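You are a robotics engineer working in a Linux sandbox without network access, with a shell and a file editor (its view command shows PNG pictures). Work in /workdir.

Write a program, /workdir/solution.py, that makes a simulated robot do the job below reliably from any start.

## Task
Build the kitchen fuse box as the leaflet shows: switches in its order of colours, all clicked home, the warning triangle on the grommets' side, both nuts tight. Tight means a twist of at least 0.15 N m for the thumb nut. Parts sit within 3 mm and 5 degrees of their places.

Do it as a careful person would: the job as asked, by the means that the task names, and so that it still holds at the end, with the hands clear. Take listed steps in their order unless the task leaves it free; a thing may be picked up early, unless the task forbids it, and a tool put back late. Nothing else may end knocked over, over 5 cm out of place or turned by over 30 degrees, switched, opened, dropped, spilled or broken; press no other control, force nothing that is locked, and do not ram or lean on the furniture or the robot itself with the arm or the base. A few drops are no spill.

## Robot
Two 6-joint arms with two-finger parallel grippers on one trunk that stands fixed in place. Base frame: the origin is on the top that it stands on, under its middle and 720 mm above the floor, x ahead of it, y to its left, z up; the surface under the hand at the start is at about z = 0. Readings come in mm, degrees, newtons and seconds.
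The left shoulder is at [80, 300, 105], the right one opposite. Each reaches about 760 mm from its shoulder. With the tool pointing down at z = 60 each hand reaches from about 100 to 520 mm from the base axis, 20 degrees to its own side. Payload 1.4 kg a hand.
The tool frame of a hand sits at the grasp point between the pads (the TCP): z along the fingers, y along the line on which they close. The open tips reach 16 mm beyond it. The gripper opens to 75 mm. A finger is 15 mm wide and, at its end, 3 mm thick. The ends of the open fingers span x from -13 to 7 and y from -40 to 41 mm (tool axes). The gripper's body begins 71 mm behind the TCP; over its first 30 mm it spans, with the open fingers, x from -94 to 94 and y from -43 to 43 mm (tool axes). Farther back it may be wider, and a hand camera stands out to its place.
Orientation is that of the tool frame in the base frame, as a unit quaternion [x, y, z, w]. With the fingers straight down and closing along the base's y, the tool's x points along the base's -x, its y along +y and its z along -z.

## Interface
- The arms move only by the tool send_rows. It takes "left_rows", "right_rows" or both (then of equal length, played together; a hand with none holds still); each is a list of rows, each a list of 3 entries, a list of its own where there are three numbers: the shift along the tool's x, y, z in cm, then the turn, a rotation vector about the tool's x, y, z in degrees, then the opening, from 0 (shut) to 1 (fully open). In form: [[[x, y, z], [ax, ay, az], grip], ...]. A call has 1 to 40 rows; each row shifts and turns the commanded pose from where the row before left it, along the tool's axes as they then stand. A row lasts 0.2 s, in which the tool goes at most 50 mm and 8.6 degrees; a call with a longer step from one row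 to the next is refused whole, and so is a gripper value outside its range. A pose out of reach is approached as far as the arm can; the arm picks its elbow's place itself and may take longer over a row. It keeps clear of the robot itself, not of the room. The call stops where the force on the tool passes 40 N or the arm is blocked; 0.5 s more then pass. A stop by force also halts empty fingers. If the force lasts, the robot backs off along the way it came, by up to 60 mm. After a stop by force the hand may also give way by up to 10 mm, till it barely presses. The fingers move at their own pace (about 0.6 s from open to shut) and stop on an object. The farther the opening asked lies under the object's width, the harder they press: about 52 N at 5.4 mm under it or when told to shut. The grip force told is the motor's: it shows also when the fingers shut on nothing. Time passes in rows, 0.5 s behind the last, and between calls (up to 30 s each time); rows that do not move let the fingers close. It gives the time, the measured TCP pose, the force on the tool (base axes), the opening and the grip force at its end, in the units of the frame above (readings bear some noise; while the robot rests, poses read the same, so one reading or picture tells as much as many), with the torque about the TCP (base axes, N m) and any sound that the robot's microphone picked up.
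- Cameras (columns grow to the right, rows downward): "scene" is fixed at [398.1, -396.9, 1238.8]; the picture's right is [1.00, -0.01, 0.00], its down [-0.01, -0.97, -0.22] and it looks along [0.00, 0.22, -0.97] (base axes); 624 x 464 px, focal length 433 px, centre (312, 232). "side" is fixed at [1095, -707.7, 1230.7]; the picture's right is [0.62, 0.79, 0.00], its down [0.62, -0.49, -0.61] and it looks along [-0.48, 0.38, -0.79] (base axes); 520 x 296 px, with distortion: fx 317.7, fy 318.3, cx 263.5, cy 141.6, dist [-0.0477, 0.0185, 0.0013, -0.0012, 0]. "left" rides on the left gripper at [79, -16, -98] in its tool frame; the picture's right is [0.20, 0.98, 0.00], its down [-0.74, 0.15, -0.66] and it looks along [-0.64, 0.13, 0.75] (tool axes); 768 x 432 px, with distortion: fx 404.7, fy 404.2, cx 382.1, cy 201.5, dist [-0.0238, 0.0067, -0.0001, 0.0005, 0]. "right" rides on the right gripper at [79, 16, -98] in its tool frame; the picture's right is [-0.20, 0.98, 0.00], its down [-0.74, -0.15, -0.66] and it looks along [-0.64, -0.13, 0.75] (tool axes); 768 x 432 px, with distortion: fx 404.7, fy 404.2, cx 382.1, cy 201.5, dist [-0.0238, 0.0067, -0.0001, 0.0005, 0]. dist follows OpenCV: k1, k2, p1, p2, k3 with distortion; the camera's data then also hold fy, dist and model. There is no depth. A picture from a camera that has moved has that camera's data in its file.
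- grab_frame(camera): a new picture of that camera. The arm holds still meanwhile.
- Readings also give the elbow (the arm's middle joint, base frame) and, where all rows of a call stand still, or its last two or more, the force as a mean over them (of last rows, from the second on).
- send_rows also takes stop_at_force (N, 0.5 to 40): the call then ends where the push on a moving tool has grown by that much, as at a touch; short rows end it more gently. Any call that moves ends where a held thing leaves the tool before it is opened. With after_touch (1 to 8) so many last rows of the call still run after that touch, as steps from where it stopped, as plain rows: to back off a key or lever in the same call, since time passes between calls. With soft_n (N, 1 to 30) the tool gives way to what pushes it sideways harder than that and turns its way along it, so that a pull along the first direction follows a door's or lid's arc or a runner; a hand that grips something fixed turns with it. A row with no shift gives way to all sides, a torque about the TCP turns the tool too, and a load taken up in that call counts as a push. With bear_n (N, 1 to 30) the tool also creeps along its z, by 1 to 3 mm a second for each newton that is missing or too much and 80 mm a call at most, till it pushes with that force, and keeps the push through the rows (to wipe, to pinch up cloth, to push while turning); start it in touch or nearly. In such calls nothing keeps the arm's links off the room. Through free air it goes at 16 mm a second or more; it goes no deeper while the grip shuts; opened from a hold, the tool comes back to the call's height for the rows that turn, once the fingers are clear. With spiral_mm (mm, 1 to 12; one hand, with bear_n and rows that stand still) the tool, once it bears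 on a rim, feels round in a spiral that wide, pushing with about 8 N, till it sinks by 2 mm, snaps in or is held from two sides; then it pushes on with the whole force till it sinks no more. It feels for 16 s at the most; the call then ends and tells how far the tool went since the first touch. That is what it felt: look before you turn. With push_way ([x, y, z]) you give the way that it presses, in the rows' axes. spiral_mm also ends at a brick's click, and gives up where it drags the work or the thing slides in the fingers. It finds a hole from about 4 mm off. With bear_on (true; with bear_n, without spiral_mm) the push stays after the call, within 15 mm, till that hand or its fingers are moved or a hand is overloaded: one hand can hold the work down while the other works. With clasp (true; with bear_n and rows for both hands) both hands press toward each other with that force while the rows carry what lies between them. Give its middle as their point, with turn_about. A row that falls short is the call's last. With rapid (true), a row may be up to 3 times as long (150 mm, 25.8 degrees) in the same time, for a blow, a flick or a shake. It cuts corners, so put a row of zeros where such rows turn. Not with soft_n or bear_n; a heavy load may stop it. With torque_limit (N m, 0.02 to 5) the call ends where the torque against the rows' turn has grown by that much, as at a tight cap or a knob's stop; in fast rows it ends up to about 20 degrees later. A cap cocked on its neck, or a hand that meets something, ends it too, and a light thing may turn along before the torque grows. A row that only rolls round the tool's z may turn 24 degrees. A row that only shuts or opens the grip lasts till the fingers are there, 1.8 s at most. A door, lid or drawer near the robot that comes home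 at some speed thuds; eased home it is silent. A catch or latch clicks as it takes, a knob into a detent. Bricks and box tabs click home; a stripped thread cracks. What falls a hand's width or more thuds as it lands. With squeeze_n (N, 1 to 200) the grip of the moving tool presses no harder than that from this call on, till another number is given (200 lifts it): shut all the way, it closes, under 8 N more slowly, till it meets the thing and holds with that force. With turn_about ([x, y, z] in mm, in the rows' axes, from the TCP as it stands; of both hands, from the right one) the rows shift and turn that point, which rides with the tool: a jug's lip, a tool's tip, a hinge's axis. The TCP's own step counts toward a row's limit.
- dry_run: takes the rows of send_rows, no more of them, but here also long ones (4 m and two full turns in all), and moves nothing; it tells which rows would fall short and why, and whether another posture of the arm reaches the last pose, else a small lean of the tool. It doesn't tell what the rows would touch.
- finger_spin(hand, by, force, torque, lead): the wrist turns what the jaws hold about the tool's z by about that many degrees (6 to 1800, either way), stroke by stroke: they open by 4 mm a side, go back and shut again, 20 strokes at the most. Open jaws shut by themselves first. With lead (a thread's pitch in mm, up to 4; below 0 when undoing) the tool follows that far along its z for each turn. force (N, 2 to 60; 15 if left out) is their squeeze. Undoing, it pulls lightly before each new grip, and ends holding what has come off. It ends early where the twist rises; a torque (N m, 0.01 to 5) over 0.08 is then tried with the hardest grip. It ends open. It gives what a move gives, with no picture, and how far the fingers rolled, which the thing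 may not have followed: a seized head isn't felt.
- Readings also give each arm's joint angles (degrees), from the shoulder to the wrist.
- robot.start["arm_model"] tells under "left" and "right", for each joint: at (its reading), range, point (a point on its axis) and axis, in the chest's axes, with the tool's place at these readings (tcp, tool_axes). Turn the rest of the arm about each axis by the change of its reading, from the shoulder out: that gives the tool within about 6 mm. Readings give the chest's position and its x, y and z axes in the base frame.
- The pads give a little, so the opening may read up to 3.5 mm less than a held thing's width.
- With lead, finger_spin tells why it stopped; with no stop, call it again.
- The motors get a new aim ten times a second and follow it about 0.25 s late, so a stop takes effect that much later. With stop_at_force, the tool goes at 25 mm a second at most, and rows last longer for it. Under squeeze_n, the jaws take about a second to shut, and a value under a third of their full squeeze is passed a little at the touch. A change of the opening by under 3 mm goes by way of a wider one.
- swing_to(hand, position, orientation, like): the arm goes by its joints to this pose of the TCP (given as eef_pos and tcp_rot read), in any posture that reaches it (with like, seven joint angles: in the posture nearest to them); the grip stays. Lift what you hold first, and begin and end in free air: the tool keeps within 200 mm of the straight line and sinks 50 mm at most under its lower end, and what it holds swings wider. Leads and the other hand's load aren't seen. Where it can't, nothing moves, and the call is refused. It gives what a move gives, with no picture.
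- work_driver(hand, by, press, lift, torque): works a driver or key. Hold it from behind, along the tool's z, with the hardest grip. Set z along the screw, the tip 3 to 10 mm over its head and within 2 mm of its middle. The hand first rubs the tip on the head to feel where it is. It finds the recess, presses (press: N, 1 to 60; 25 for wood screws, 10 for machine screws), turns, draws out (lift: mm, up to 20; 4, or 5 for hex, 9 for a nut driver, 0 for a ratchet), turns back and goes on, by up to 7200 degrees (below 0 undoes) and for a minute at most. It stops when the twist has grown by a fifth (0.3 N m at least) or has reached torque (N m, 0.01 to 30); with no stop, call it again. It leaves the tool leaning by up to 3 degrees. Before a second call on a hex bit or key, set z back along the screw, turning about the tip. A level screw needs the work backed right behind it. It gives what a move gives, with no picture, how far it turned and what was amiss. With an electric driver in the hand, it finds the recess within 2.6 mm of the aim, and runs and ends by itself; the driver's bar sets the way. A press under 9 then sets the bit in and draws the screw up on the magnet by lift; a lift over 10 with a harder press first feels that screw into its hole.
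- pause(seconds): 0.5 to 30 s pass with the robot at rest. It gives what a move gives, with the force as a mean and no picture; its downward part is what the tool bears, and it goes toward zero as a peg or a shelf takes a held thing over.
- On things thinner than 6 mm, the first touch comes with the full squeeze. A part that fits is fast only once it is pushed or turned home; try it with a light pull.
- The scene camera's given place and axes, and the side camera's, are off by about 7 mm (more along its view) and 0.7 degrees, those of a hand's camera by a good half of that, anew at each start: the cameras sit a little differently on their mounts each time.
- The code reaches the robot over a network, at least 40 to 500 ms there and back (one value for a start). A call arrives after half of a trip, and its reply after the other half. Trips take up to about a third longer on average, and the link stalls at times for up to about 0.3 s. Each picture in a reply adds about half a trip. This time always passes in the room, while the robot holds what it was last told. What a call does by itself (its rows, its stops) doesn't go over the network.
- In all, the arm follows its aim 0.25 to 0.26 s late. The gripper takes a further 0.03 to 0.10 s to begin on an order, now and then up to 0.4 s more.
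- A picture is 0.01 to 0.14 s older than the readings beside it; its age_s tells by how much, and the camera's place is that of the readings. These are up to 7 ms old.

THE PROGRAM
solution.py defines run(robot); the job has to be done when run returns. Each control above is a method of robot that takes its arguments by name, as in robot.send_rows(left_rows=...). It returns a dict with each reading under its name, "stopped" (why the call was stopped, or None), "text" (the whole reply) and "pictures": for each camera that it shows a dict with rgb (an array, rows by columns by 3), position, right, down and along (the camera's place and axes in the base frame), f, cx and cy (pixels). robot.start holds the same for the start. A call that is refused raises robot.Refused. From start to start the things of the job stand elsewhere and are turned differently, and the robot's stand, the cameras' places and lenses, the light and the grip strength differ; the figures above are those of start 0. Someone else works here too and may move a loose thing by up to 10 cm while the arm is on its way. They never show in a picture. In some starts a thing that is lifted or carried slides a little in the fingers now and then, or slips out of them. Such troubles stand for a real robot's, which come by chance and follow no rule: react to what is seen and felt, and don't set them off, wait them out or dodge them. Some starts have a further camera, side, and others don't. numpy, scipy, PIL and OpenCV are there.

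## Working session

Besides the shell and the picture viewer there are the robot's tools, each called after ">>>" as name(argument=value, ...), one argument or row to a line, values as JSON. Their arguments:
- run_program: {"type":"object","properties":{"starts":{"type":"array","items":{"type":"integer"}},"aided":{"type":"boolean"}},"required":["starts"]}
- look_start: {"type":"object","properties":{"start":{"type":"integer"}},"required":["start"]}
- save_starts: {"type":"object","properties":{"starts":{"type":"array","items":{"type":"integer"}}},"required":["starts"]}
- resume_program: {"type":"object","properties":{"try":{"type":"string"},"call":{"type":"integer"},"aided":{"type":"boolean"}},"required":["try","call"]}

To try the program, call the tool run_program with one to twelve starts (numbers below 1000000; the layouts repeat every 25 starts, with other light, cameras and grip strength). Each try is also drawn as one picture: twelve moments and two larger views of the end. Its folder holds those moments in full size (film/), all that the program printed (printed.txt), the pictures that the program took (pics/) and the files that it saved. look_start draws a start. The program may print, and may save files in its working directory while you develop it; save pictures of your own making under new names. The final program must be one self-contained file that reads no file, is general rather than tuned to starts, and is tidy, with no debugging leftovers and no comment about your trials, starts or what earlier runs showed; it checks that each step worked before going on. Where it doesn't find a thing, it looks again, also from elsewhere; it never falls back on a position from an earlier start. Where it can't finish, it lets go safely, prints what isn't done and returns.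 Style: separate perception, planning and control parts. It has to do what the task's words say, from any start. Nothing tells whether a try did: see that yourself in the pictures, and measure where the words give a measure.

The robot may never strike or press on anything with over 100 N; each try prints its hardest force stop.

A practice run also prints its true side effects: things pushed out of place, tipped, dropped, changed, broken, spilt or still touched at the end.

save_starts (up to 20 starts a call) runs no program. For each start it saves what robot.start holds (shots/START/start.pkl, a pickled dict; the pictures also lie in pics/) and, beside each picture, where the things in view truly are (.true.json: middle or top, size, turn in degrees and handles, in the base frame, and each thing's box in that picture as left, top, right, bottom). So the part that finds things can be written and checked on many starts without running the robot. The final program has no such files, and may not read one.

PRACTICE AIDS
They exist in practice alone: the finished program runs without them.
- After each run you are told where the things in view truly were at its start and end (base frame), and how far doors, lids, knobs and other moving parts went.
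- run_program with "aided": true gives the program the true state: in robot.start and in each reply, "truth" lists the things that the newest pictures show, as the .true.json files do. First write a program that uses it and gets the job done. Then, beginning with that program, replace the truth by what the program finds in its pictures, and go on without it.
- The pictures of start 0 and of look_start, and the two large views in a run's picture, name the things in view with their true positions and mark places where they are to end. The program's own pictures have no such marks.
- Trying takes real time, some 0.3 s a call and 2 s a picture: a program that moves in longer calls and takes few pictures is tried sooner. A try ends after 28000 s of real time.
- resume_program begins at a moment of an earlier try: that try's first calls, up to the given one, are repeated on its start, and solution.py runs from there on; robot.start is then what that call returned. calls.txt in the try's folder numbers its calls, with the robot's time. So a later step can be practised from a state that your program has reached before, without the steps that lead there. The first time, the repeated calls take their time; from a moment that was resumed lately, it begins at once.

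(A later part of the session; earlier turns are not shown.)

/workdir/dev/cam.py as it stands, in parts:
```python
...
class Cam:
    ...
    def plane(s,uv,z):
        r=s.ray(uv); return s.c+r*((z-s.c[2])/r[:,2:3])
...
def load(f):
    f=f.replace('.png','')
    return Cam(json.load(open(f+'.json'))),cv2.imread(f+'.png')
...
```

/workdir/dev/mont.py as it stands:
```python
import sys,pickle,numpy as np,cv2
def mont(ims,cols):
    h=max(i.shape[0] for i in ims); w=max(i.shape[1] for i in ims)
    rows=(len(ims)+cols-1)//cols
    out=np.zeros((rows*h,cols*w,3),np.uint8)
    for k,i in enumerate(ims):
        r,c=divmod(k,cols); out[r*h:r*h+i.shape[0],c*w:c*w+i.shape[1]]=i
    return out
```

View /workdir/view/a.png

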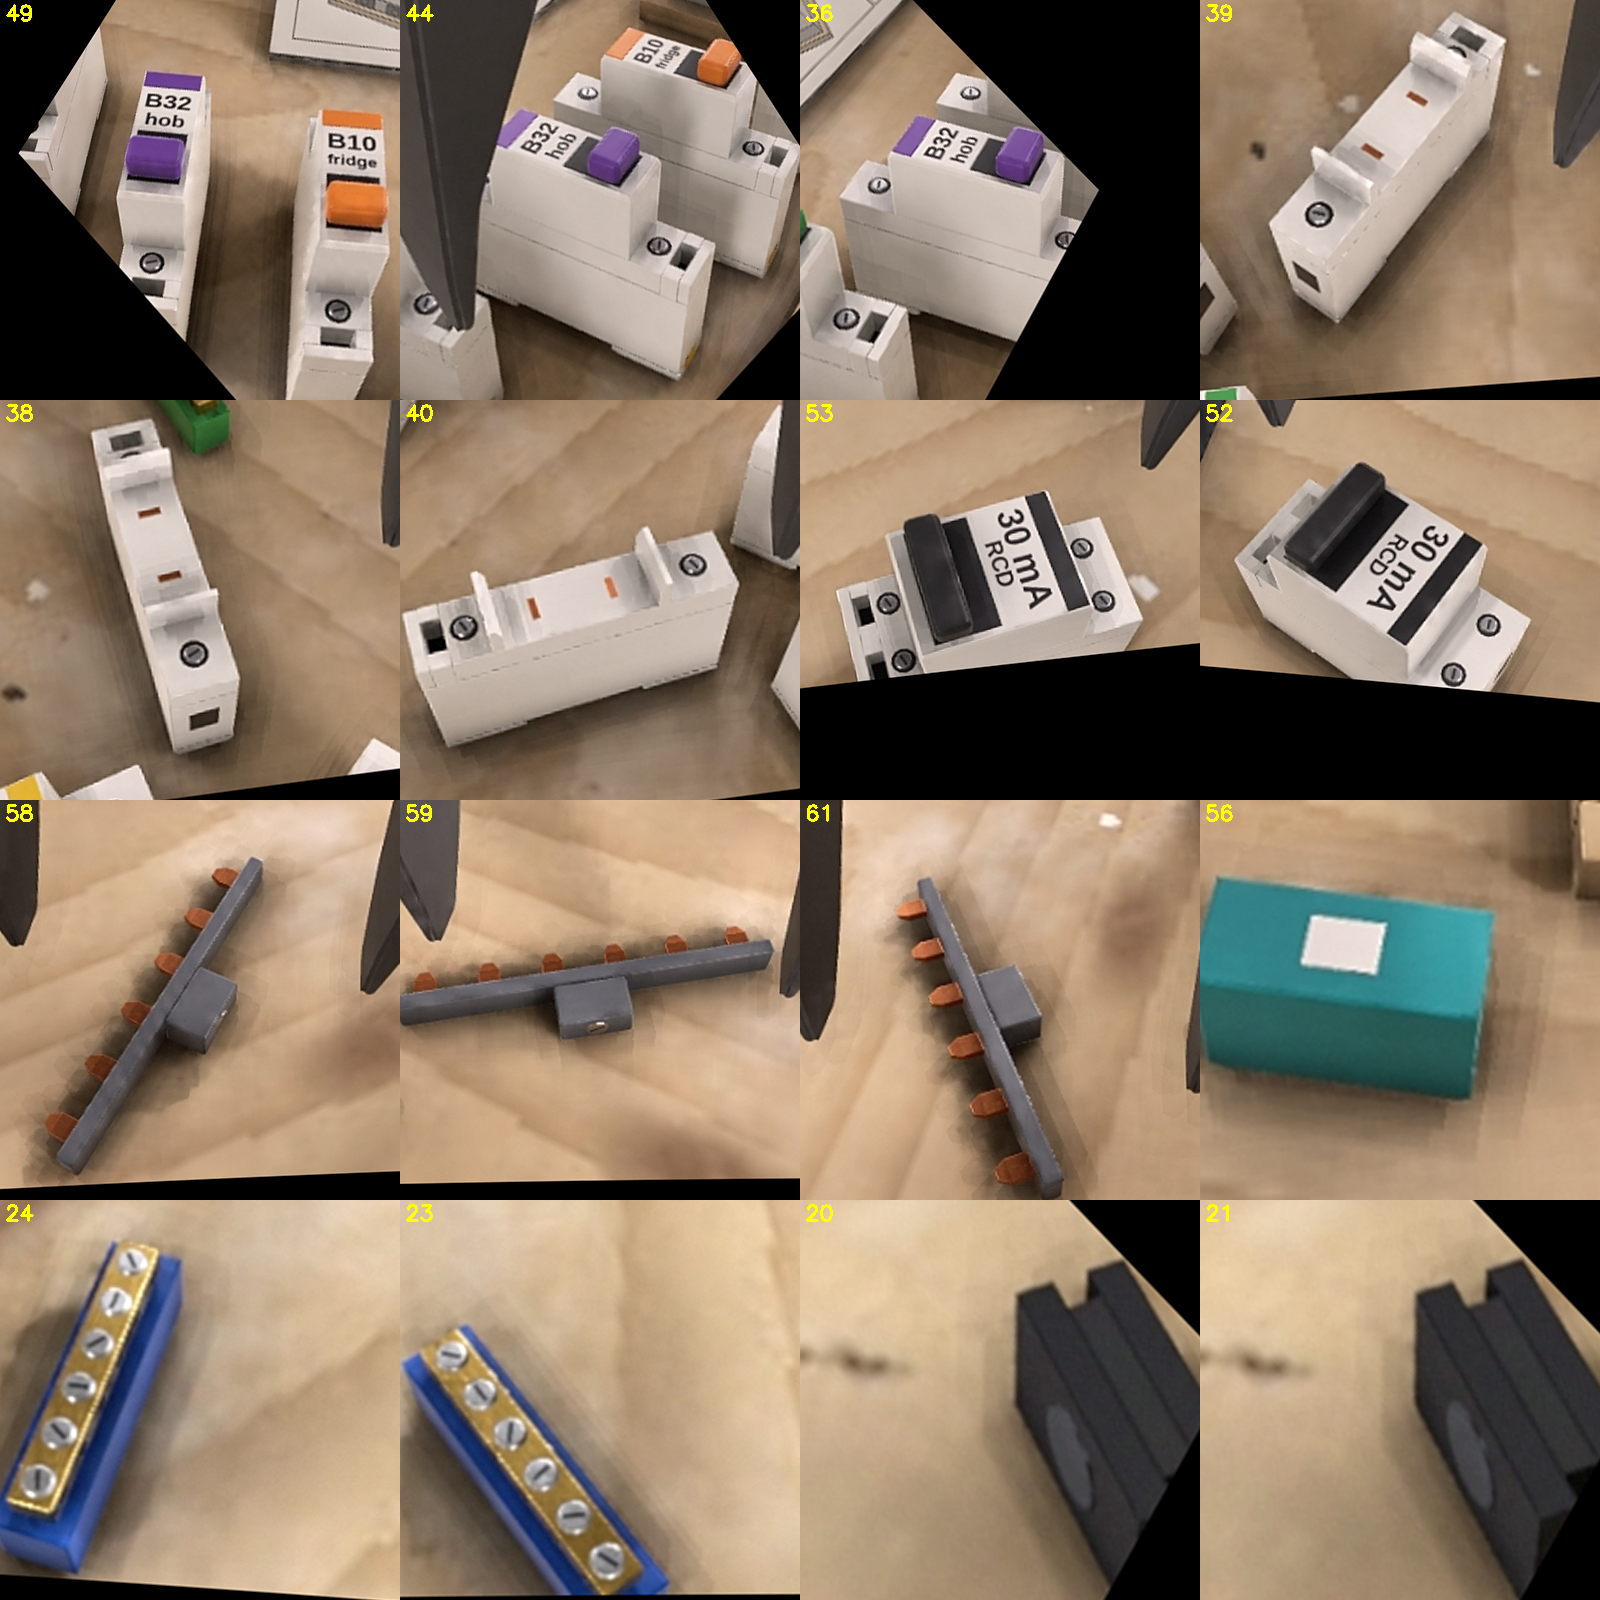

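```bash
mkdir -p /workdir/src && cd /workdir/src && cat > 00_head.py <<'EOF'
"""Builds the kitchen fuse box of the leaflet with a two-armed robot.

Lengths are in mm and angles in degrees unless told otherwise. Poses are 4 x 4 matrices, twists are
(shift in mm, rotation vector in radians).
"""
import functools
import itertools

import cv2
import numpy as np
from scipy.spatial.transform import Rotation

EOF
cat > 10_geometry.py <<'EOF'

# ======================================================================================================
# Geometry
# ======================================================================================================


def turn(axis, degrees):
    """Pose that turns about an axis through the origin; the axis is 'x', 'y', 'z' or a vector."""
    direction = np.eye(3)['xyz'.index(axis)] if isinstance(axis, str) else unit(axis)
    return from_twist(np.r_[0, 0, 0, direction * np.radians(degrees)])


def shift(x=0.0, y=0.0, z=0.0):
    pose = np.eye(4)
    pose[:3, 3] = x, y, z
    return pose


def planar(x, y, yaw, z=0.0):
    return shift(x, y, z) @ turn('z', yaw)


def yaw_of(pose):
    return float(np.degrees(np.arctan2(pose[1, 0], pose[0, 0])))


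def unit(vector):
    vector = np.asarray(vector, float)
    return vector / np.maximum(np.linalg.norm(vector, axis=-1, keepdims=True), 1e-12)


def inverse(pose):
    result = np.eye(4)
    result[:3, :3] = pose[:3, :3].T
    result[:3, 3] = -pose[:3, :3].T @ pose[:3, 3]
    return result


def apply(pose, points):
    return np.asarray(points, float) @ pose[:3, :3].T + pose[:3, 3]


def from_twist(twist):
    pose = np.eye(4)
    pose[:3, :3] = cv2.Rodrigues(np.array(twist[3:], float))[0]
    pose[:3, 3] = twist[:3]
    return pose


def to_twist(pose):
    return np.r_[pose[:3, 3], Rotation.from_matrix(pose[:3, :3]).as_rotvec()]


def gap(a, b):
    """Distance and angle between two poses."""
    cosine = (np.trace(a[:3, :3].T @ b[:3, :3]) - 1) / 2
    return float(np.linalg.norm(a[:3, 3] - b[:3, 3])), float(np.degrees(np.arccos(np.clip(cosine, -1, 1))))


def adjoint(pose):
    """Matrix that takes a twist in the pose's own frame to the frame that the pose is given in."""
    result = np.zeros((6, 6))
    result[:3, :3] = result[3:, 3:] = pose[:3, :3]
    result[:3, 3:] = np.cross(pose[:3, 3], pose[:3, :3].T).T
    return result


def frame(axes, origin):
    """Pose from three nearly orthogonal axes, given as rows."""
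    u, _, v = np.linalg.svd(np.array(axes, float).T)
    pose = shift(*origin)
    pose[:3, :3] = u @ v
    return pose


class Solid:
    """Convex body between two polygons with equally many corners."""

    def __init__(self, low, high, colour, smooth=False, sharp=True):
        count = len(low)
        self.corners = np.vstack([low, high]).astype(float)
        self.colour = np.array(colour, float)
        ring = np.arange(count)
        after = (ring + 1) % count
        faces = [ring, ring + count] + [np.array([i, j, j + count, i + count]) for i, j in zip(ring, after)]
        middle = self.corners.mean(0)
        normals = []
        for face in faces:
            points = self.corners[face] - middle
            normal = unit(np.cross(points, np.roll(points, -1, 0)).sum(0))
            normals.append(normal * np.sign(normal @ points.mean(0)))
        self.normals = np.array(normals)
        self.offsets = (self.corners @ self.normals.T).max(0)
        self.faces = faces
        self.decal = np.linalg.norm(self.corners[:count] - self.corners[count:], axis=1).max() < 0.2
        # An edge is (corner, corner, face, face, shows only as an outline).
        self.edges = [(i + count, j + count, 1, i + 2, False) for i, j in zip(ring, after)] if sharp else []
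        if sharp and not self.decal:
            self.edges += [(i, j, 0, i + 2, False) for i, j in zip(ring, after)]
            self.edges += [(j, j + count, i + 2, j + 2, smooth) for i, j in zip(ring, after)]


def prism(axis, outline, start, end, colour, **style):
    """Outline, given in the other two axes, drawn out along an axis."""
    index = 'xyz'.index(axis)
    outline = np.array(outline, float)
    return Solid(np.insert(outline, index, start, 1), np.insert(outline, index, end, 1), colour, **style)


def rectangle(us, vs):
    return [(us[0], vs[0]), (us[1], vs[0]), (us[1], vs[1]), (us[0], vs[1])]


def block(xs, ys, zs, colour, **style):
    return prism('z', rectangle(xs, ys), *zs, colour, **style)


def cylinder(centre, radius, span, colour, axis='z', sides=12):
    angles = (np.arange(sides) + 0.5) * 2 * np.pi / sides
    radius = radius * 2 / (1 + np.cos(np.pi / sides))
    return prism(axis, centre + radius * np.c_[np.cos(angles), np.sin(angles)], *span, colour, smooth=True)


def both(half):
    return -half, half


class Shape:
    """A set of solids, with sample points along its edges and on its faces."""

    def __init__(self, solids, pitch=3.0):
        self.solids = solids
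        self.pitch = pitch
        self.normals = np.vstack([s.normals for s in solids])
        self.offsets = np.concatenate([s.offsets for s in solids])
        sizes = [len(s.normals) for s in solids]
        self.starts = np.r_[0, np.cumsum(sizes)[:-1]]
        self.colours = np.repeat([s.colour for s in solids], sizes, 0)
        self.corners = np.vstack([s.corners for s in solids])
        self.low, self.high = self.corners.min(0), self.corners.max(0)
        self.middle = (self.low + self.high) / 2
        self.radius = float(np.linalg.norm(self.high - self.middle))
        self.bounds = np.array([[s.corners.min(0), s.corners.max(0)] for s in solids])

    @functools.cached_property
    def edges(self):
        """Points on the edges, with direction, the normals of both faces and the outline flag."""
        rows = []
        for solid in self.solids:
            for i, j, f, g, smooth in solid.edges:
                a, b = solid.corners[i], solid.corners[j]
                count = max(1, round(np.linalg.norm(b - a) / self.pitch))
                rows += [np.r_[a + (b - a) * (k + 0.5) / count, unit(b - a), solid.normals[f], solid.normals[g], smooth]
                         for k in range(count)]
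        rows = np.array(rows).reshape(-1, 13)
        rows = rows[self.distance(rows[:, :3]) > -0.12]
        return rows[:, :3], rows[:, 3:6], rows[:, 6:9], rows[:, 9:12], rows[:, 12] > 0

    def distance(self, points):
        """Signed distance of points from the shape; a little too small near edges."""
        beyond = points @ self.normals.T - self.offsets
        return np.maximum.reduceat(beyond, self.starts, 1).min(1)

    def cast(self, origin, rays):
        """For each ray the distance to the first hit (inf for none) and the face that is hit."""
        depth = np.full(len(rays), np.inf)
        face = np.zeros(len(rays), int)
        centres = self.bounds.mean(1) - origin
        radii = np.linalg.norm(self.bounds[:, 1] - self.bounds[:, 0], axis=1) / 2
        near = (centres ** 2).sum(1) - (rays @ centres.T) ** 2 < radii ** 2
        for solid, start, passing in zip(self.solids, self.starts, near.T):
            which = np.flatnonzero(passing)
            if not len(which):
                continue
            slope = rays[which] @ solid.normals.T
            slope[slope == 0] = 1e-12
            reach = (solid.offsets - solid.normals @ origin) / slope
            entries = np.where(slope < 0, reach, -np.inf)
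            entry = entries.max(1)
            hit = (entry < np.where(slope > 0, reach, np.inf).min(1)) & (entry > 0) & (entry < depth[which])
            depth[which[hit]] = entry[hit]
            face[which[hit]] = start + entries[hit].argmax(1)
        return depth, face
EOF
cat > ../dev/pmodels.py <<'EOF'
# parametric models for dimension fitting
D={}
def p(n,v): return D.setdefault(n,v)
WOOD=(190,155,120); WHITE=(215,210,205); GREY=(185,185,192); BLACK=(48,48,50); STEEL=(105,105,110); SLATE=(85,85,95)
BLUE=(25,70,170); GREEN=(40,130,50); PURPLE=(110,55,160); ORANGE=(240,130,60); YELLOW=(235,185,30); RED=(190,35,35); TEAL=(25,140,145)
BRASS=(185,150,70); COPPER=(180,85,45); SILVER=(190,190,190)
def base_shape():
    X,Y,W,F,T=p('X',105),p('Y',85),p('wall',2.5),p('floor',15.5),p('top',36)
    B=p('board',12)
    s=[block(both(p('bX',112)),both(p('bY',92)),(0,B),WOOD),block(both(X),both(Y),(B,F),GREY)]
    s+=[block(both(X),(Y-W,Y),(F,T),GREY),block((-X,W-X),both(Y),(F,T),GREY),block((X-W,X),both(Y),(F,T),GREY)]
    n1,n2,nw=p('n1',-52),p('n2',1),p('nw',12.5)
    for xs in((-X,n1-nw),(n1+nw,n2-nw),(n2+nw,X)): s.append(block(xs,(-Y,W-Y),(F,T),GREY))
    s.append(block(both(X),(-Y,W-Y),(F,p('sill',18)),GREY))
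    rw,rz,ri,sx=p('rail',17.5),p('railz',23),p('raili',12.5),p('stop',90.5)
    s.append(block(both(sx),both(ri),(F,F+1),STEEL))
    for k in(-1,1):
        s.append(block(both(sx),(k*ri,k*rw),(F,rz),STEEL))
        s.append(prism('y',[(k*sx,F),(k*p('stopo',98),F),(k*D['stopo'],p('stopz',43)),(k*p('stopi',93),D['stopz']),(k*sx,p('stopc',39))],*both(p('stopy',21)),BLACK))
        c=(-k*p('postx',85),k*p('posty',65))
        s+=[cylinder(c,p('postr',5),(F,p('postz',82)),GREY),cylinder(c,p('studr',2.5),(D['postz'],p('studz',98)),BRASS,sides=8)]
    py,pl,pw,pz,pt=p('py',63),p('pl',30.5),p('pw',7.5),p('pz',21),p('pt',2.5)
    for x,c in((p('pb',-26),BLUE),(p('pg',53),GREEN)):
        s.append(block((x-pl,x+pl),(py-pw,py+pw),(F,F+0.1),c))
        for k in(-1,1):
            s+=[block((x-pl-pt,x+pl+pt),(py+k*pw,py+k*(pw+pt)),(F,pz),GREY),block((x+k*pl,x+k*(pl+pt)),(py-pw,py+pw),(F,pz),GREY)]
    return Shape(s,4)
def body(h,poles):
    L,S,G,GZ=p('L',41),p('S',48),p('G',18),p('GZ',4)
    s=[block(both(h),both(L),(GZ,S),WHITE),block(both(h),(-L,-G),(0,GZ),WHITE),block(both(h),(G,L),(0,GZ),WHITE)]
    for x in poles:
        s+=[cylinder((x,p('sy1',30)),p('sr',3.2),(S,S+.1),STEEL,sides=8),cylinder((x,p('sy0',-28)),D['sr'],(S,S+.1),STEEL,sides=8)]
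        s+=[block((x-p('sw',4.5),x+D['sw']),(p('so0',-38.5),p('so1',-33.5)),(S,S+.1),STEEL)]
    return s
def switch_shape(c,n=1):
    h=p('h',8.8)+9*(n-1); N,NZ=p('N',22.5),p('NZ',73)
    s=body(h,[0] if n==1 else [-9,9])+[block(both(h),both(N),(D['S'],NZ),WHITE)]
    s+=[block(both(h-p('sti',0.3)),(p('st0',16),p('st1',22)),(NZ,NZ+.1),c),block(both(h-p('bki',2)),(p('bk0',-19),p('bk1',-1)),(NZ,NZ+.1),BLACK)]
    s+=[block(both(h-p('lvi',2)),(p('lv0',-18),p('lv1',-9)),(NZ,p('LZ',81)),c)]
    return Shape(s)
def surge_shape():
    h=p('h',8.8); s=body(h,[0]); S=D['S']
    for k in(-1,1):
        s+=[prism('x',[(k*p('ci',19.5),S),(k*p('co',22.5),S),(k*D['co'],p('cz',58)),(k*p('ct',21.5),D['cz']),(k*D['ci'],p('cc',55))],*both(h),WHITE)]
        s+=[block(both(p('mw',3)),(k*p('m0',9),k*p('m1',11.5)),(S,S+.1),COPPER)]
    return Shape(s)
def cartridge_shape():
    H=p('kz',24)
    return Shape([block(both(p('kx',8.5)),both(p('ky',19)),(0,H),TEAL),block(both(p('kwx',4.5)),(p('kw0',-5.5),p('kw1',5.5)),(H,H+.1),WHITE)],2)
def bar_shape(c):
    z,t=p('rz',13),p('rt',21)
    return Shape([block(both(p('rx',30)),both(p('ry',7)),(0,z),c),block(both(p('rbx',27)),both(p('rby',3.5)),(z,t),BRASS)]+[cylinder((p('rs',9)*(i-2.5),0),p('rsr',2.7),(t,p('rsz',22.5)),SILVER,sides=8) for i in range(6)],2)
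def grommet_shape():
    x,y,z,i,c=p('gx',16),p('gy',6.5),p('gz',20),p('gi',2),p('gc',12)
    return Shape([block(both(x),(i,y),(0,z),BLACK),block(both(x),(-y,-i),(0,z),BLACK),block(both(c),both(i),(p('gb',0),z),BLACK)],2)
def comb_shape():
    z0,z1=p('b0',9),p('b1',14)
    s=[block(both(p('bx',53)),both(p('by',4)),(z0,z1),SLATE),block(both(p('hx',10)),both(p('hy',5)),(z1,p('hz',26)),SLATE)]
    w,e,c=p('tw',3.5),p('te',1.5),p('tc',3)
    for i in range(6):
        x=18*(i-2.5); s.append(prism('y',[(x-w,z0),(x+w,z0),(x+w,c),(x+e,0),(x-e,0),(x-w,c)],*both(p('ty',1)),COPPER))
    return Shape(s,2)
def nut_shape():
    z=p('nz',11)
    return Shape([cylinder((0,0),p('nr',11),(0,z),BLACK,sides=16)],2)
def cover_shape():
    X,Y,Z,ox,oy,t,C=p('cX',105),p('cY',85),p('cZ',52),p('ox',92),p('oy',24),p('ot',3),p('cC',68); W=2.5
    s=[]
    for k in(-1,1):
        s+=[block(both(X),(k*oy,k*Y),(Z-W,Z),WHITE),block((k*ox,k*X),both(oy),(Z-W,Z),WHITE),block(both(X),(k*(Y-W),k*Y),(0,Z-W),WHITE),block((k*(X-W),k*X),both(Y),(0,Z-W),WHITE)]
        s+=[block(both(ox+t),(k*oy,k*(oy+t)),(Z,C),WHITE),block((k*ox,k*(ox+t)),both(oy),(Z,C),WHITE)]
        s+=[cylinder((-k*p('holex',85),k*p('holey',65)),p('holer',4.5),(Z,Z+.1),STEEL)]
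    a=p('tx',-45)
    s+=[prism('z',[(a-p('tb',17),p('t0',-75)),(a+D['tb'],D['t0']),(a,p('t1',-47))],Z,Z+.1,YELLOW)]
    return Shape(s,4)
GLASS=(150,140,125)
def window_shape():
    z=p('wz',6)
    return Shape([block(both(p('wx',94.5)),both(p('wy',27)),(z-2,z),GLASS),block(both(p('kbx',20)),both(p('kby',6)),(z,p('kbz',18)),GREY)],3)
def holder_shape():
    return Shape([block(both(p('ux',60)),both(p('uy',14)),(0,p('uz',14)),WOOD)])
def finger_solids(w):
    s=[]
    for k in(-1,1):
        secs=[(p('fz0',16),p('fb0',-7),p('ff0',5),p('fi0',0.3),p('fo0',2.5)),(p('fz1',6),p('fb1',-15),p('ff1',5),p('fi1',0.4),p('fo1',4.5)),(p('fz2',-10),p('fb2',-25),p('ff2',5),p('fi2',0.7),p('fo2',7)),(p('fz3',-48),p('fb3',-58),p('ff3',5),p('fi3',2.5),p('fo3',26))]
        R=[[(x,k*(w/2+y),z) for x,y in rectangle((b,f),(i,o))] for z,b,f,i,o in secs]
        s+=[Solid(a,b,BLACK) for a,b in zip(R,R[1:])]
    return s
EOF
```

```text
(no output)
```

```bash
cd /workdir/src && cat > 30_views.py <<'EOF'

# ======================================================================================================
# Perception: pictures and the evidence in them
# ======================================================================================================


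def tone(rgb):
    """Log brightness and two opponent colour values."""
    rgb = np.asarray(rgb, np.float32)
    level = rgb.mean(-1) + 8
    red, green, blue = rgb[..., 0], rgb[..., 1], rgb[..., 2]
    return np.stack([np.log(level), (red - green) / level, ((red + green) / 2 - blue) / level], -1)


def colour_misfit(seen, expected):
    """Squared, normalised distance between tones, with room for shade."""
    strength = np.linalg.norm(expected[..., 1:], axis=-1)
    along = expected[..., 1:] / (strength[..., None] + 1e-6)
    change = seen[..., 1:] - expected[..., 1:]
    radial = (change * along).sum(-1)
    across = (change ** 2).sum(-1) - radial ** 2
    light = seen[..., 0] - expected[..., 0]
    return ((radial / (0.08 + 0.22 * strength)) ** 2 + across / (0.07 + 0.08 * strength) ** 2
            + (light / np.where(light < 0, 0.5, 0.35)) ** 2)


class View:
    """One picture with its lens, its camera's pose and its colours balanced."""

    def __init__(self, picture, gains=None):
        self.pose = frame([picture[k] for k in ('right', 'down', 'along')], picture['position'])
        self.focal = np.array([picture['f'], picture.get('fy', picture['f'])], float)
        self.centre = np.array([picture['cx'], picture['cy']], float)
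        self.dist = np.array(picture.get('dist', [0] * 5), float)
        raw = np.asarray(picture['rgb'], np.float32)
        self.size = np.array(raw.shape[1::-1])
        self.gains = wood_gains(raw) if gains is None else gains
        self.rgb = raw * self.gains.astype(np.float32)

    def pixels(self, points):
        """Pixel places of points given in the camera's frame."""
        depth = np.maximum(points[..., 2], 1.0)
        x, y = points[..., 0] / depth, points[..., 1] / depth
        k1, k2, p1, p2 = self.dist[:4]
        r2 = np.minimum(x * x + y * y, 3.0)
        radial = 1 + r2 * (k1 + k2 * r2)
        bent = [x * radial + 2 * p1 * x * y + p2 * (r2 + 2 * x * x), y * radial + p1 * (r2 + 2 * y * y) + 2 * p2 * x * y]
        return np.stack(bent, -1) * self.focal + self.centre

    def project(self, points):
        return self.pixels(apply(inverse(self.pose), points))

    def rays(self, pixels):
        matrix = np.array([[self.focal[0], 0, self.centre[0]], [0, self.focal[1], self.centre[1]], [0, 0, 1]])
        flat = cv2.undistortPoints(np.array(pixels, float).reshape(-1, 1, 2), matrix, self.dist).reshape(-1, 2)
        return unit(np.c_[flat, np.ones(len(flat))]) @ self.pose[:3, :3].T

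    def on_level(self, pixels, height):
        """Where the rays through the pixels meet a level plane."""
        rays = self.rays(pixels)
        return self.pose[:3, 3] + rays * (height - self.pose[2, 3]) / np.minimum(rays[:, 2:], -0.02)

    def inside(self, pixels, margin=2):
        return ((pixels >= margin) & (pixels <= self.size - 1 - margin)).all(-1)

    def sample(self, pixels):
        """Colours at an array of rows by columns of pixel places."""
        return cv2.remap(self.rgb, pixels.astype(np.float32), None, cv2.INTER_LINEAR, borderMode=cv2.BORDER_REPLICATE)


def wood_gains(rgb):
    """Factors for the colour channels that give the table its usual colour."""
    colours = cv2.blur(rgb, (5, 5))[::4, ::4].reshape(-1, 3)
    tones = tone(colours)
    wooden = (tones[:, 1] > 0.1) & (tones[:, 1] < 0.45) & (tones[:, 2] > 0.17) & (tones[:, 2] < 0.65) & (tones[:, 0] > 3.8)
    if wooden.sum() < 50:
        return np.ones(3)
    return np.array(WOOD) / np.median(colours[wooden], 0)


class Thing:
    """A shape at a pose."""

    def __init__(self, shape, pose, name=''):
        self.shape, self.pose, self.name = shape, pose, name

    @property
    def middle(self):
        return apply(self.pose, self.shape.middle)


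def cast(things, origin, rays):
    """Distance, colour, face normal and index of the thing that each ray meets; the table is index -1."""
    depth = np.where(rays[:, 2] < -1e-3, -(origin[2] + 8) / np.minimum(rays[:, 2], -1e-3), 1e5)
    colour = np.tile(np.array(WOOD, float), (len(rays), 1))
    normal = np.tile([0.0, 0.0, 1.0], (len(rays), 1))
    owner = np.full(len(rays), -1)
    for index, thing in enumerate(things):
        offset = thing.middle - origin
        which = np.flatnonzero(offset @ offset - np.maximum(rays @ offset, 0) ** 2 < thing.shape.radius ** 2)
        if not len(which):
            continue
        reach, face = thing.shape.cast(apply(inverse(thing.pose), origin), rays[which] @ thing.pose[:3, :3])
        hit = reach < depth[which]
        which, face = which[hit], face[hit]
        depth[which], colour[which], owner[which] = reach[hit], thing.shape.colours[face], index
        normal[which] = thing.shape.normals[face] @ thing.pose[:3, :3].T
    return depth, colour, normal, owner


def shaded(colour, normal):
    return colour * (0.8 + 0.2 * normal[:, 2:])


class Outline:
    """The visible edge points of a thing, and how well the picture fits each at offsets across the edge."""

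    def __init__(self, view, thing, others, reach, limit=450):
        origin = view.pose[:3, 3]
        points, directions, first, second, smooth = thing.shape.edges
        toward = apply(inverse(thing.pose), origin) - points
        facing = np.array([(first * toward).sum(1) > 0, (second * toward).sum(1) > 0])
        keep = np.where(smooth, facing[0] != facing[1], facing.any(0))
        placed = apply(thing.pose, points)
        directions = directions @ thing.pose[:3, :3].T
        rays = unit(placed - origin)
        sideways = np.cross(rays, directions)
        keep &= view.inside(view.project(placed), 4) & (rays @ view.pose[:3, 2] > 0.3)
        keep &= np.linalg.norm(sideways, axis=1) > 0.25
        index = np.flatnonzero(keep)
        if len(index) > 2 * limit:
            index = index[np.linspace(0, len(index) - 1, 2 * limit).astype(int)]
        rays, sideways = rays[index], unit(sideways[index]) / view.focal[0]
        distance = np.linalg.norm(placed[index] - origin, axis=1)
        fan = np.concatenate([unit(rays + k * sideways) for k in (0, -1.3, 1.3, -3.5, 3.5)])
        depth, colour, normal, owner = (a.reshape(5, len(index), *a.shape[1:]) for a in cast([thing] + others, origin, fan))
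        jump = np.abs(depth[1] - depth[2]) > 5 * distance / view.focal[0] + 4
        contrast = np.abs(colour[1] - colour[2]).max(1) > 15
        crease = (normal[1] * normal[2]).sum(1) < 0.8
        covered = ((owner > 0) & (depth < distance - 8)).any(0)
        keep = (depth[0] > distance - 0.4) & ~covered & (jump | contrast | crease) & (owner[1:3] == 0).any(0)
        self.index = index[keep]
        self.points = points[self.index]
        self.weight = np.where(contrast, 1.0, 0.4)[keep]
        self.sides = [tone(shaded(colour[k][keep], normal[k][keep])) for k in (1, 2)]
        self.pixels = view.project(placed[self.index])
        tangent = unit(view.project(placed[self.index] + 0.1 * directions[self.index]) - self.pixels)
        self.normals = np.c_[-tangent[:, 1], tangent[:, 0]]
        beside = view.project(origin + 100 * (rays + sideways)[keep]) - self.pixels
        self.normals *= np.sign((self.normals * beside).sum(1))[:, None]
        self.reach = int(reach)
        if len(self.index):
            self._measure(view, tangent)

    def __len__(self):
        return len(self.index)

    def _measure(self, view, tangent):
        offsets = np.arange(-self.reach - 3, self.reach + 4)
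        line = self.pixels[:, None] + offsets[None, :, None] * self.normals[:, None]
        profile = sum(view.sample(line + k * tangent[:, None]) for k in (-1.5, 0, 1.5)) / 3
        slope = np.linalg.norm(profile[:, 3:-1] - profile[:, 1:-3], axis=2)
        left, here, right = slope[:, :-2], slope[:, 1:-1], slope[:, 2:]
        before, after = tone(profile[:, 1:-5]), tone(profile[:, 5:-1])
        strength = here / (profile[:, 3:-3].mean(2) + 60)
        fit = strength ** 2 / (strength ** 2 + 0.1 ** 2)
        for seen, expected in zip((before, after), self.sides):
            fit *= 0.25 + 0.75 * np.exp(-colour_misfit(seen, expected[:, None]) / 6)
        step = (after - before) - (self.sides[1] - self.sides[0])[:, None]
        size = np.abs(self.sides[1] - self.sides[0])[:, None]
        fit *= 0.1 + 0.9 * np.exp(-((step / ([0.3, 0.1, 0.15] + 0.45 * size)) ** 2).sum(2) / 2)
        peak = (here >= left) & (here > right) & view.inside(line[:, 3:-3])
        self.fit = np.where(peak, fit, 0)
        self.offsets = offsets[3:-3] + np.clip(0.5 * (right - left) / np.maximum(2 * here - left - right, 1e-6), -0.5, 0.5)

    def misses(self, view, pose):
        """How far the edge points lie along their normals from where they were, given a pose in the camera's frame."""
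        return ((view.pixels(apply(pose, self.points)) - self.pixels) * self.normals).sum(1)

    def slopes(self, view, pose):
        """Change of those offsets with a twist of the thing in its own frame."""
        seen = apply(pose, self.points)
        pull = self.normals * view.focal / seen[:, 2:]
        pull = np.c_[pull, -(pull * seen[:, :2]).sum(1) / seen[:, 2]] @ pose[:3, :3]
        return np.c_[pull, np.cross(self.points, pull)]

    def match(self, misses, spread):
        """For each point the way to the edge that fits best, and the trust in it."""
        way = self.offsets - misses[:, None]
        chance = self.fit * np.exp(-0.5 * (way / spread) ** 2)
        best = chance.argmax(1)
        rows = np.arange(len(best))
        top = chance[rows, best]
        return way[rows, best], self.weight * top / (chance.sum(1) + 0.15)

    def support(self, misses, spread=1.2):
        """Share of the outline that the picture bears out."""
        chance = (self.fit * np.exp(-0.5 * ((self.offsets - misses[:, None]) / spread) ** 2)).max(1)
        return float(self.weight @ np.minimum(chance / 0.4, 1) / self.weight.sum())
EOF
cd ../dev && cat > core.py <<'EOF'
import sys,pickle,json,time,glob,os
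sys.path.insert(0,'/workdir/dev')
for _f in ['00_head','10_geometry']: exec(compile(open(f'/workdir/src/{_f}.py').read(),_f,'exec'))
exec(open('/workdir/dev/pmodels.py').read())
exec(compile(open('/workdir/src/30_views.py').read(),'30_views','exec'))
from mont import mont
np.set_printoptions(precision=2,suppress=True,linewidth=200)
def toview(f):
    c=f['true']
    return View(dict(position=c.c,right=c.R[0],down=c.R[1],along=c.R[2],f=c.K[0,0],fy=c.K[1,1],cx=c.K[0,2],cy=c.K[1,2],dist=c.d,rgb=f['rgb']))
def overlay(view,thing,others,n=400,pad=10,flip=True,o=None):
    o=o or Outline(view,thing,others,3)
    if not len(o): return np.zeros((n,n,3),np.uint8)
    lo,hi=o.pixels.min(0)-pad,o.pixels.max(0)+pad; s=n/(hi-lo).max(); c=(lo+hi)/2
    s=-s if flip else s
    M=np.array([[s,0,n/2-s*c[0]],[0,s,n/2-s*c[1]]])
    im=np.clip(cv2.warpAffine(view.rgb,M,(n,n),flags=cv2.INTER_CUBIC),0,255).astype(np.uint8)[:,:,::-1].copy()
    w,t=o.match(np.zeros(len(o)),1.2)
    for q,nn,tt,ww in zip((o.pixels-c)*s+n/2,o.normals,t/o.weight,o.weight):
        d=np.array([nn[1],-nn[0]])*1.5
        cv2.line(im,tuple(((q-d)*16).astype(int)),tuple(((q+d)*16).astype(int)),(0,255,0) if tt>0.4 else (255,0,255),1,cv2.LINE_AA,4)
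    return im
EOF
cat > t1.py <<'EOF'
from core import *
F=pickle.load(open('../runs/006_start0/sfm.pkl','rb'))[0]
V=[toview(f) for f in F]
print(np.array([v.gains for v in V])[::6])
L=pickle.load(open('../runs/005_start0/log.pkl','rb')); st=L[0][2]
def mount(h):
    tp=shift(*st[h+'_eef_pos']); tp[:3,:3]=Rotation.from_quat(st[h+'_tcp_rot']).as_matrix()
    return inverse(tp)@View(st['pictures'][h]).pose
M={h:mount(h) for h in('left','right')}
hand=Shape(finger_solids(75))
box=Thing(base_shape(),planar(337,-180,-89))
ims=[]
for k in [13,14,3,4,2,5]:
    v=V[k]; t=time.time(); H=Thing(hand,v.pose@inverse(M[F[k]['h']])); ims.append(overlay(v,box,[H],640)); print(time.time()-t)
cv2.imwrite('../view/a.png',mont(ims,3))
EOF
python3 t1.py
```

```text
[[1.65 1.61 1.64]
 [1.51 1.46 1.46]
 [1.87 1.84 1.89]
 [1.41 1.35 1.34]
 [1.59 1.55 1.57]
 [1.54 1.48 1.48]
 [1.47 1.5  1.53]
 [1.17 1.19 1.21]
 [1.67 1.71 1.74]
 [1.21 1.22 1.26]
 [1.2  1.22 1.25]
 [1.19 1.2  1.21]
 [1.7  1.67 1.71]
 [1.65 1.59 1.59]
 [1.33 1.35 1.38]]
0.2961578369140625
0.06422162055969238
0.06304001808166504
0.060537099838256836
0.06305527687072754
0.06375837326049805
```

View /workdir/view/a.png

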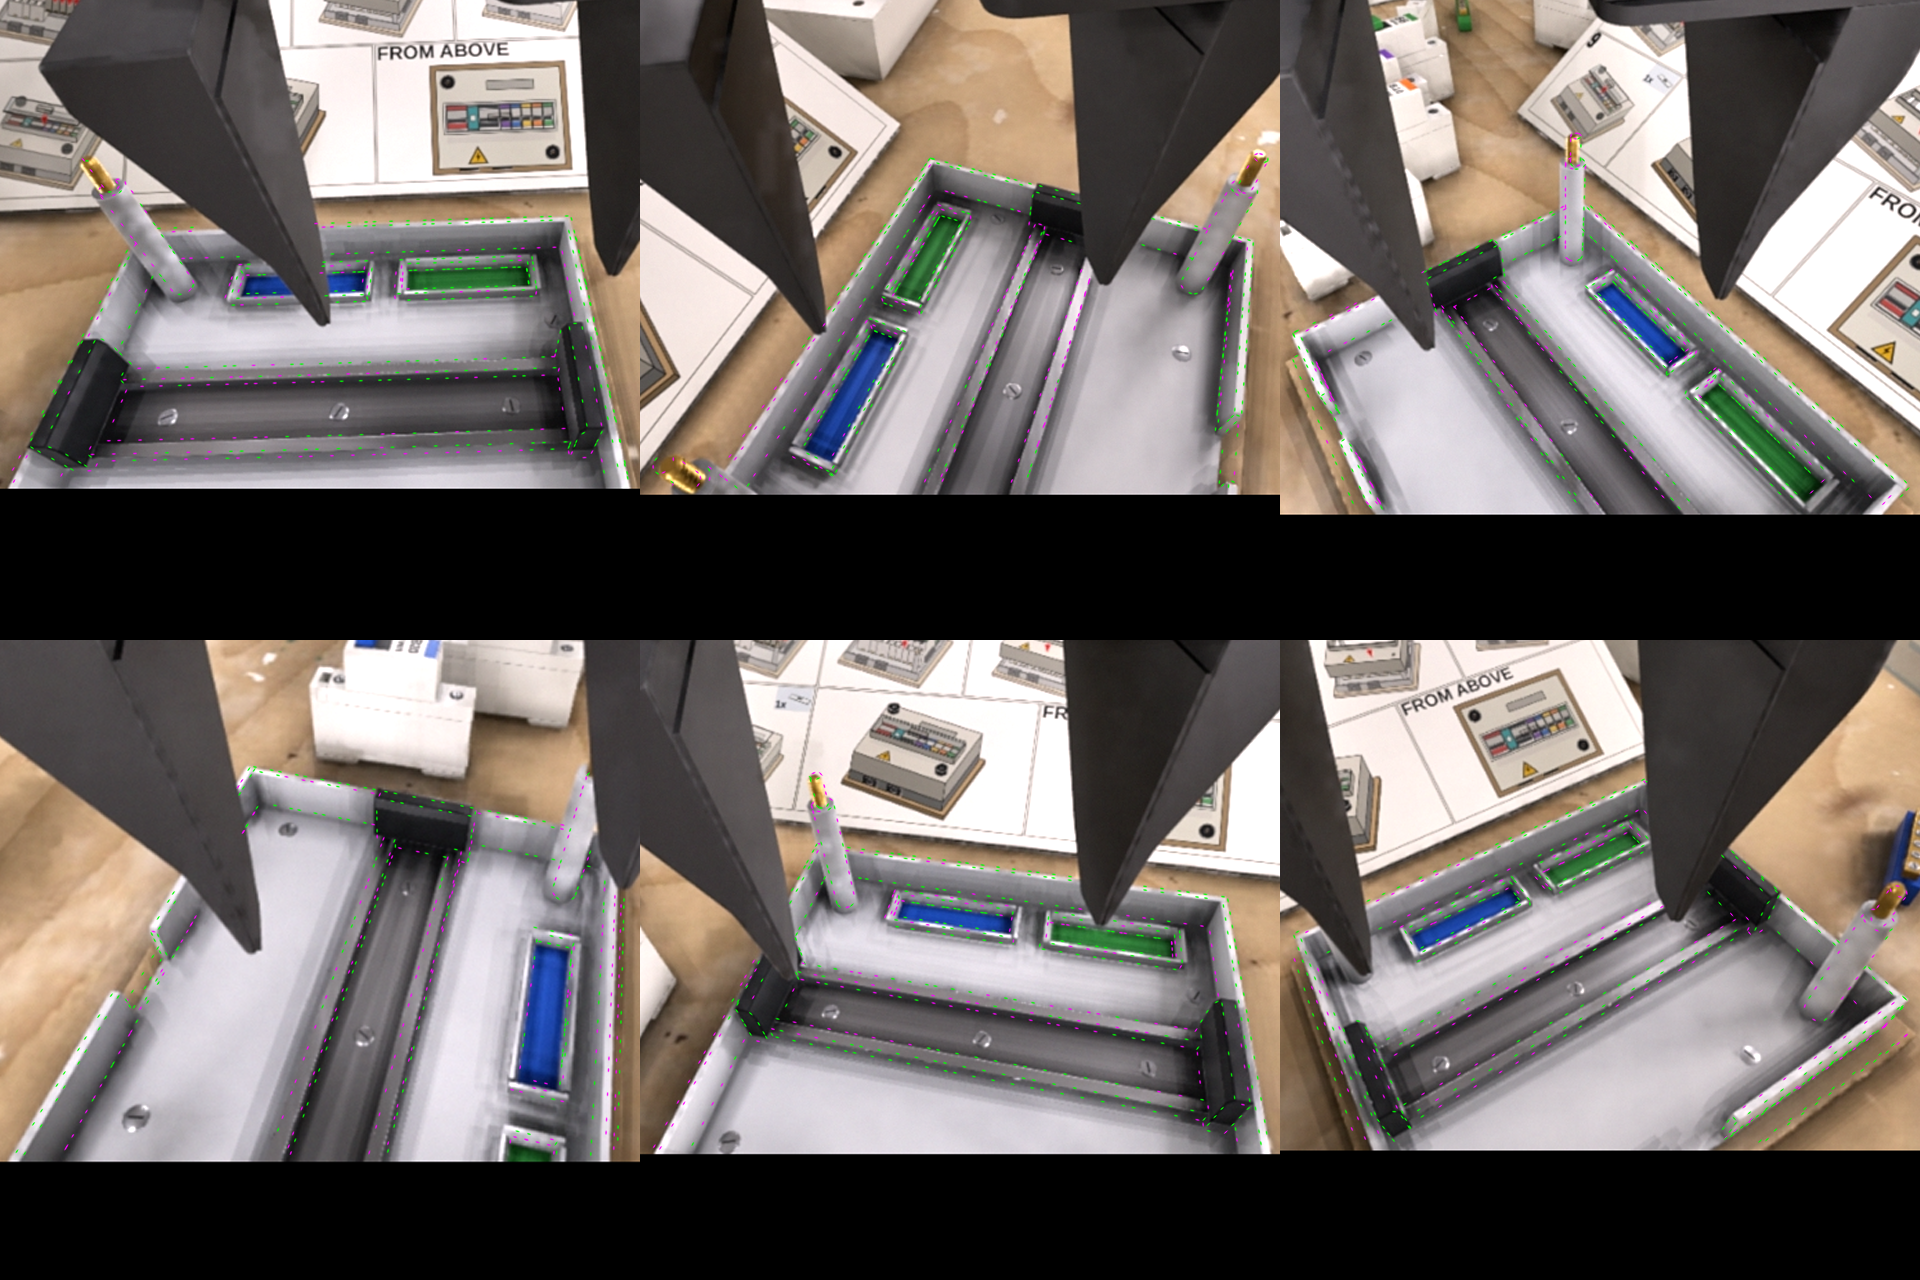

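```bash
cd /workdir/dev && cat > dims.py <<'EOF'
from core import *
def topo(shape):
    rows=[];off=0
    for s in shape.solids:
        for i,j,f,g,sm in s.edges:
            c=max(1,round(np.linalg.norm(s.corners[j]-s.corners[i])/shape.pitch))
            rows+=[(off+i,off+j,(k+.5)/c) for k in range(c)]
        off+=len(s.corners)
    r=np.array(rows); a,b,t=r[:,0].astype(int),r[:,1].astype(int),r[:,2:]
    P=shape.corners[a]*(1-t)+shape.corners[b]*t; k=shape.distance(P)>-0.12
    return a[k],b[k],t[k]
def fitdims(items,views,occl,fixed=(),spreads=(4,3,2,1.5,1,1,.8,.8),camsd=(0.3,0.001),maxd=330,free=None,dimsd=3,extra=()):
    """items: dict name->[builder,pose,sd6]; views: dict k->View; occl: dict k->list of Things"""
    global D
    used=set(); D0=dict(D)
    import __main__,core
    class Spy(dict): pass
    for n,it in items.items(): it[0]()
    D0=dict(D); names=[]
    base={n:it[0]().corners for n,it in items.items()}; JD={n:{} for n in items}
    for k in list(D):
        if k in fixed or (free and k not in free): continue
        D[k]+=0.02
        for n,it in items.items():
            d=(it[0]().corners-base[n])/0.02
            if np.abs(d).max()>0.1: JD[n][k]=d
        D[k]-=0.02
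        if any(k in JD[n] for n in items): names.append(k)
    ks=list(views); N=len(names)+6*len(items)+6*len(ks); tot=np.zeros(N)
    sd=np.r_[[dimsd]*len(names),np.concatenate([it[2] for it in items.values()]),np.tile([camsd[0]]*3+[camsd[1]]*3,len(ks))]
    for sp in spreads:
        T={n:Thing(it[0](),it[1],n) for n,it in items.items()}; H=np.diag(1/sd**2); g=-tot/sd**2; sup={}
        for a,(n,th) in enumerate(T.items()):
            ia,ib,t=topo(th.shape)
            for b,k in enumerate(ks):
                v=views[k]; rel=inverse(v.pose)@th.pose
                if np.linalg.norm(rel[:3,3])>maxd or rel[2,3]<30: continue
                o=Outline(v,th,[x for x in T.values() if x is not th]+occl[k]+list(extra),int(3*sp)+1,2000)
                if len(o)<15: continue
                r,w=o.match(np.zeros(len(o)),sp); S=o.slopes(v,rel); J=np.zeros((len(o),N)); i=o.index
                for c,kk in enumerate(names):
                    if kk in JD[n]: J[:,c]=(S[:,:3]*(JD[n][kk][ia[i]]*(1-t[i])+JD[n][kk][ib[i]]*t[i])).sum(1)
                c=len(names)+6*a; J[:,c:c+6]=S; c=len(names)+6*len(items)+6*b; J[:,c:c+6]=-S@adjoint(inverse(rel))
                w=w/(sp*1.5)**2; H+=J.T@(J*w[:,None]); g+=J.T@(w*r); sup.setdefault(n,[]).append((k,round(o.support(np.zeros(len(o))),2)))
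        x=np.linalg.solve(H,g); tot+=x
        for c,kk in enumerate(names): D[kk]+=x[c]
        for a,it in enumerate(items.values()): it[1]=it[1]@from_twist(x[len(names)+6*a:][:6])
        for b,k in enumerate(ks): views[k].pose=views[k].pose@from_twist(x[len(names)+6*len(items)+6*b:][:6])
    s=np.sqrt(np.diag(np.linalg.inv(H)))
    print(' '.join(f'{k}={D[k]:.2f}({s[c]:.1f})' for c,k in enumerate(names)))
    for n,it in items.items(): print(n,it[1][:3,3],round(yaw_of(it[1]),1),it[1][:2,2].round(3),sup.get(n))
def saveD(): json.dump(D,open('/workdir/dev/D.json','w'))
if os.path.exists('/workdir/dev/D.json'): D.update(json.load(open('/workdir/dev/D.json')))
def setup():
    F=pickle.load(open('../runs/006_start0/sfm.pkl','rb'))[0]
    V={k:toview(f) for k,f in enumerate(F) if sum(f['n'])>=12}
    st=pickle.load(open('../shots/0/start.pkl','rb'))
    def mount(h):
        tp=shift(*st[h+'_eef_pos']); tp[:3,:3]=Rotation.from_quat(st[h+'_tcp_rot']).as_matrix()
        return inverse(tp)@View(st['pictures'][h]).pose
    M={h:mount(h) for h in('left','right')}
    return F,V,M,st
FLAT=np.array([15,15,.3,.005,.005,.1])
EOF
cat > t2.py <<'EOF'
from dims import *
F,V,M,st=setup()
# fingers, in tool frame, from all openings
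L=pickle.load(open('../runs/006_start0/log.pkl','rb')); last=L[0][2]; rows=[]
for n,k,o,t in L:
    if 'left_eef_pos' in o: last=o
    for h,pic in o.get('pictures',{}).items():
        if h in('left','right'): rows.append((h,last[h+'_grip_width'],pic))
print([(h[0],w) for h,w,_ in rows])
ims=[]
for i in [3,4,5,6,7,12]:
    h,w,pic=rows[i]; v=View(pic,np.ones(3)*1.6); v.pose=shift(0,0,500)@M[h]
    ims.append(overlay(v,Thing(Shape(finger_solids(w)),shift(0,0,500)),[],600,pad=30))
cv2.imwrite('../view/a.png',mont(ims,3))
EOF
python3 t2.py
```

```text
[('r', 74.8), ('l', 75.1), ('r', 74.8), ('r', 74.8), ('r', 53.2), ('r', 29.9), ('r', 15.1), ('r', 0.0), ('r', 0.0), ('r', 0.0), ('r', 0.0), ('r', 0.0), ('r', 0.0), ('r', 74.9), ('r', 74.9), ('r', 74.9), ('r', 74.9), ('r', 74.9), ('r', 74.9), ('r', 74.9), ('r', 74.9), ('r', 74.9), ('r', 74.9), ('l', 75.1), ('l', 75.1), ('l', 75.1), ('l', 75.1), ('l', 75.1), ('l', 75.1), ('l', 53.3), ('l', 30.1), ('l', 15.0), ('l', 0.0)]
```

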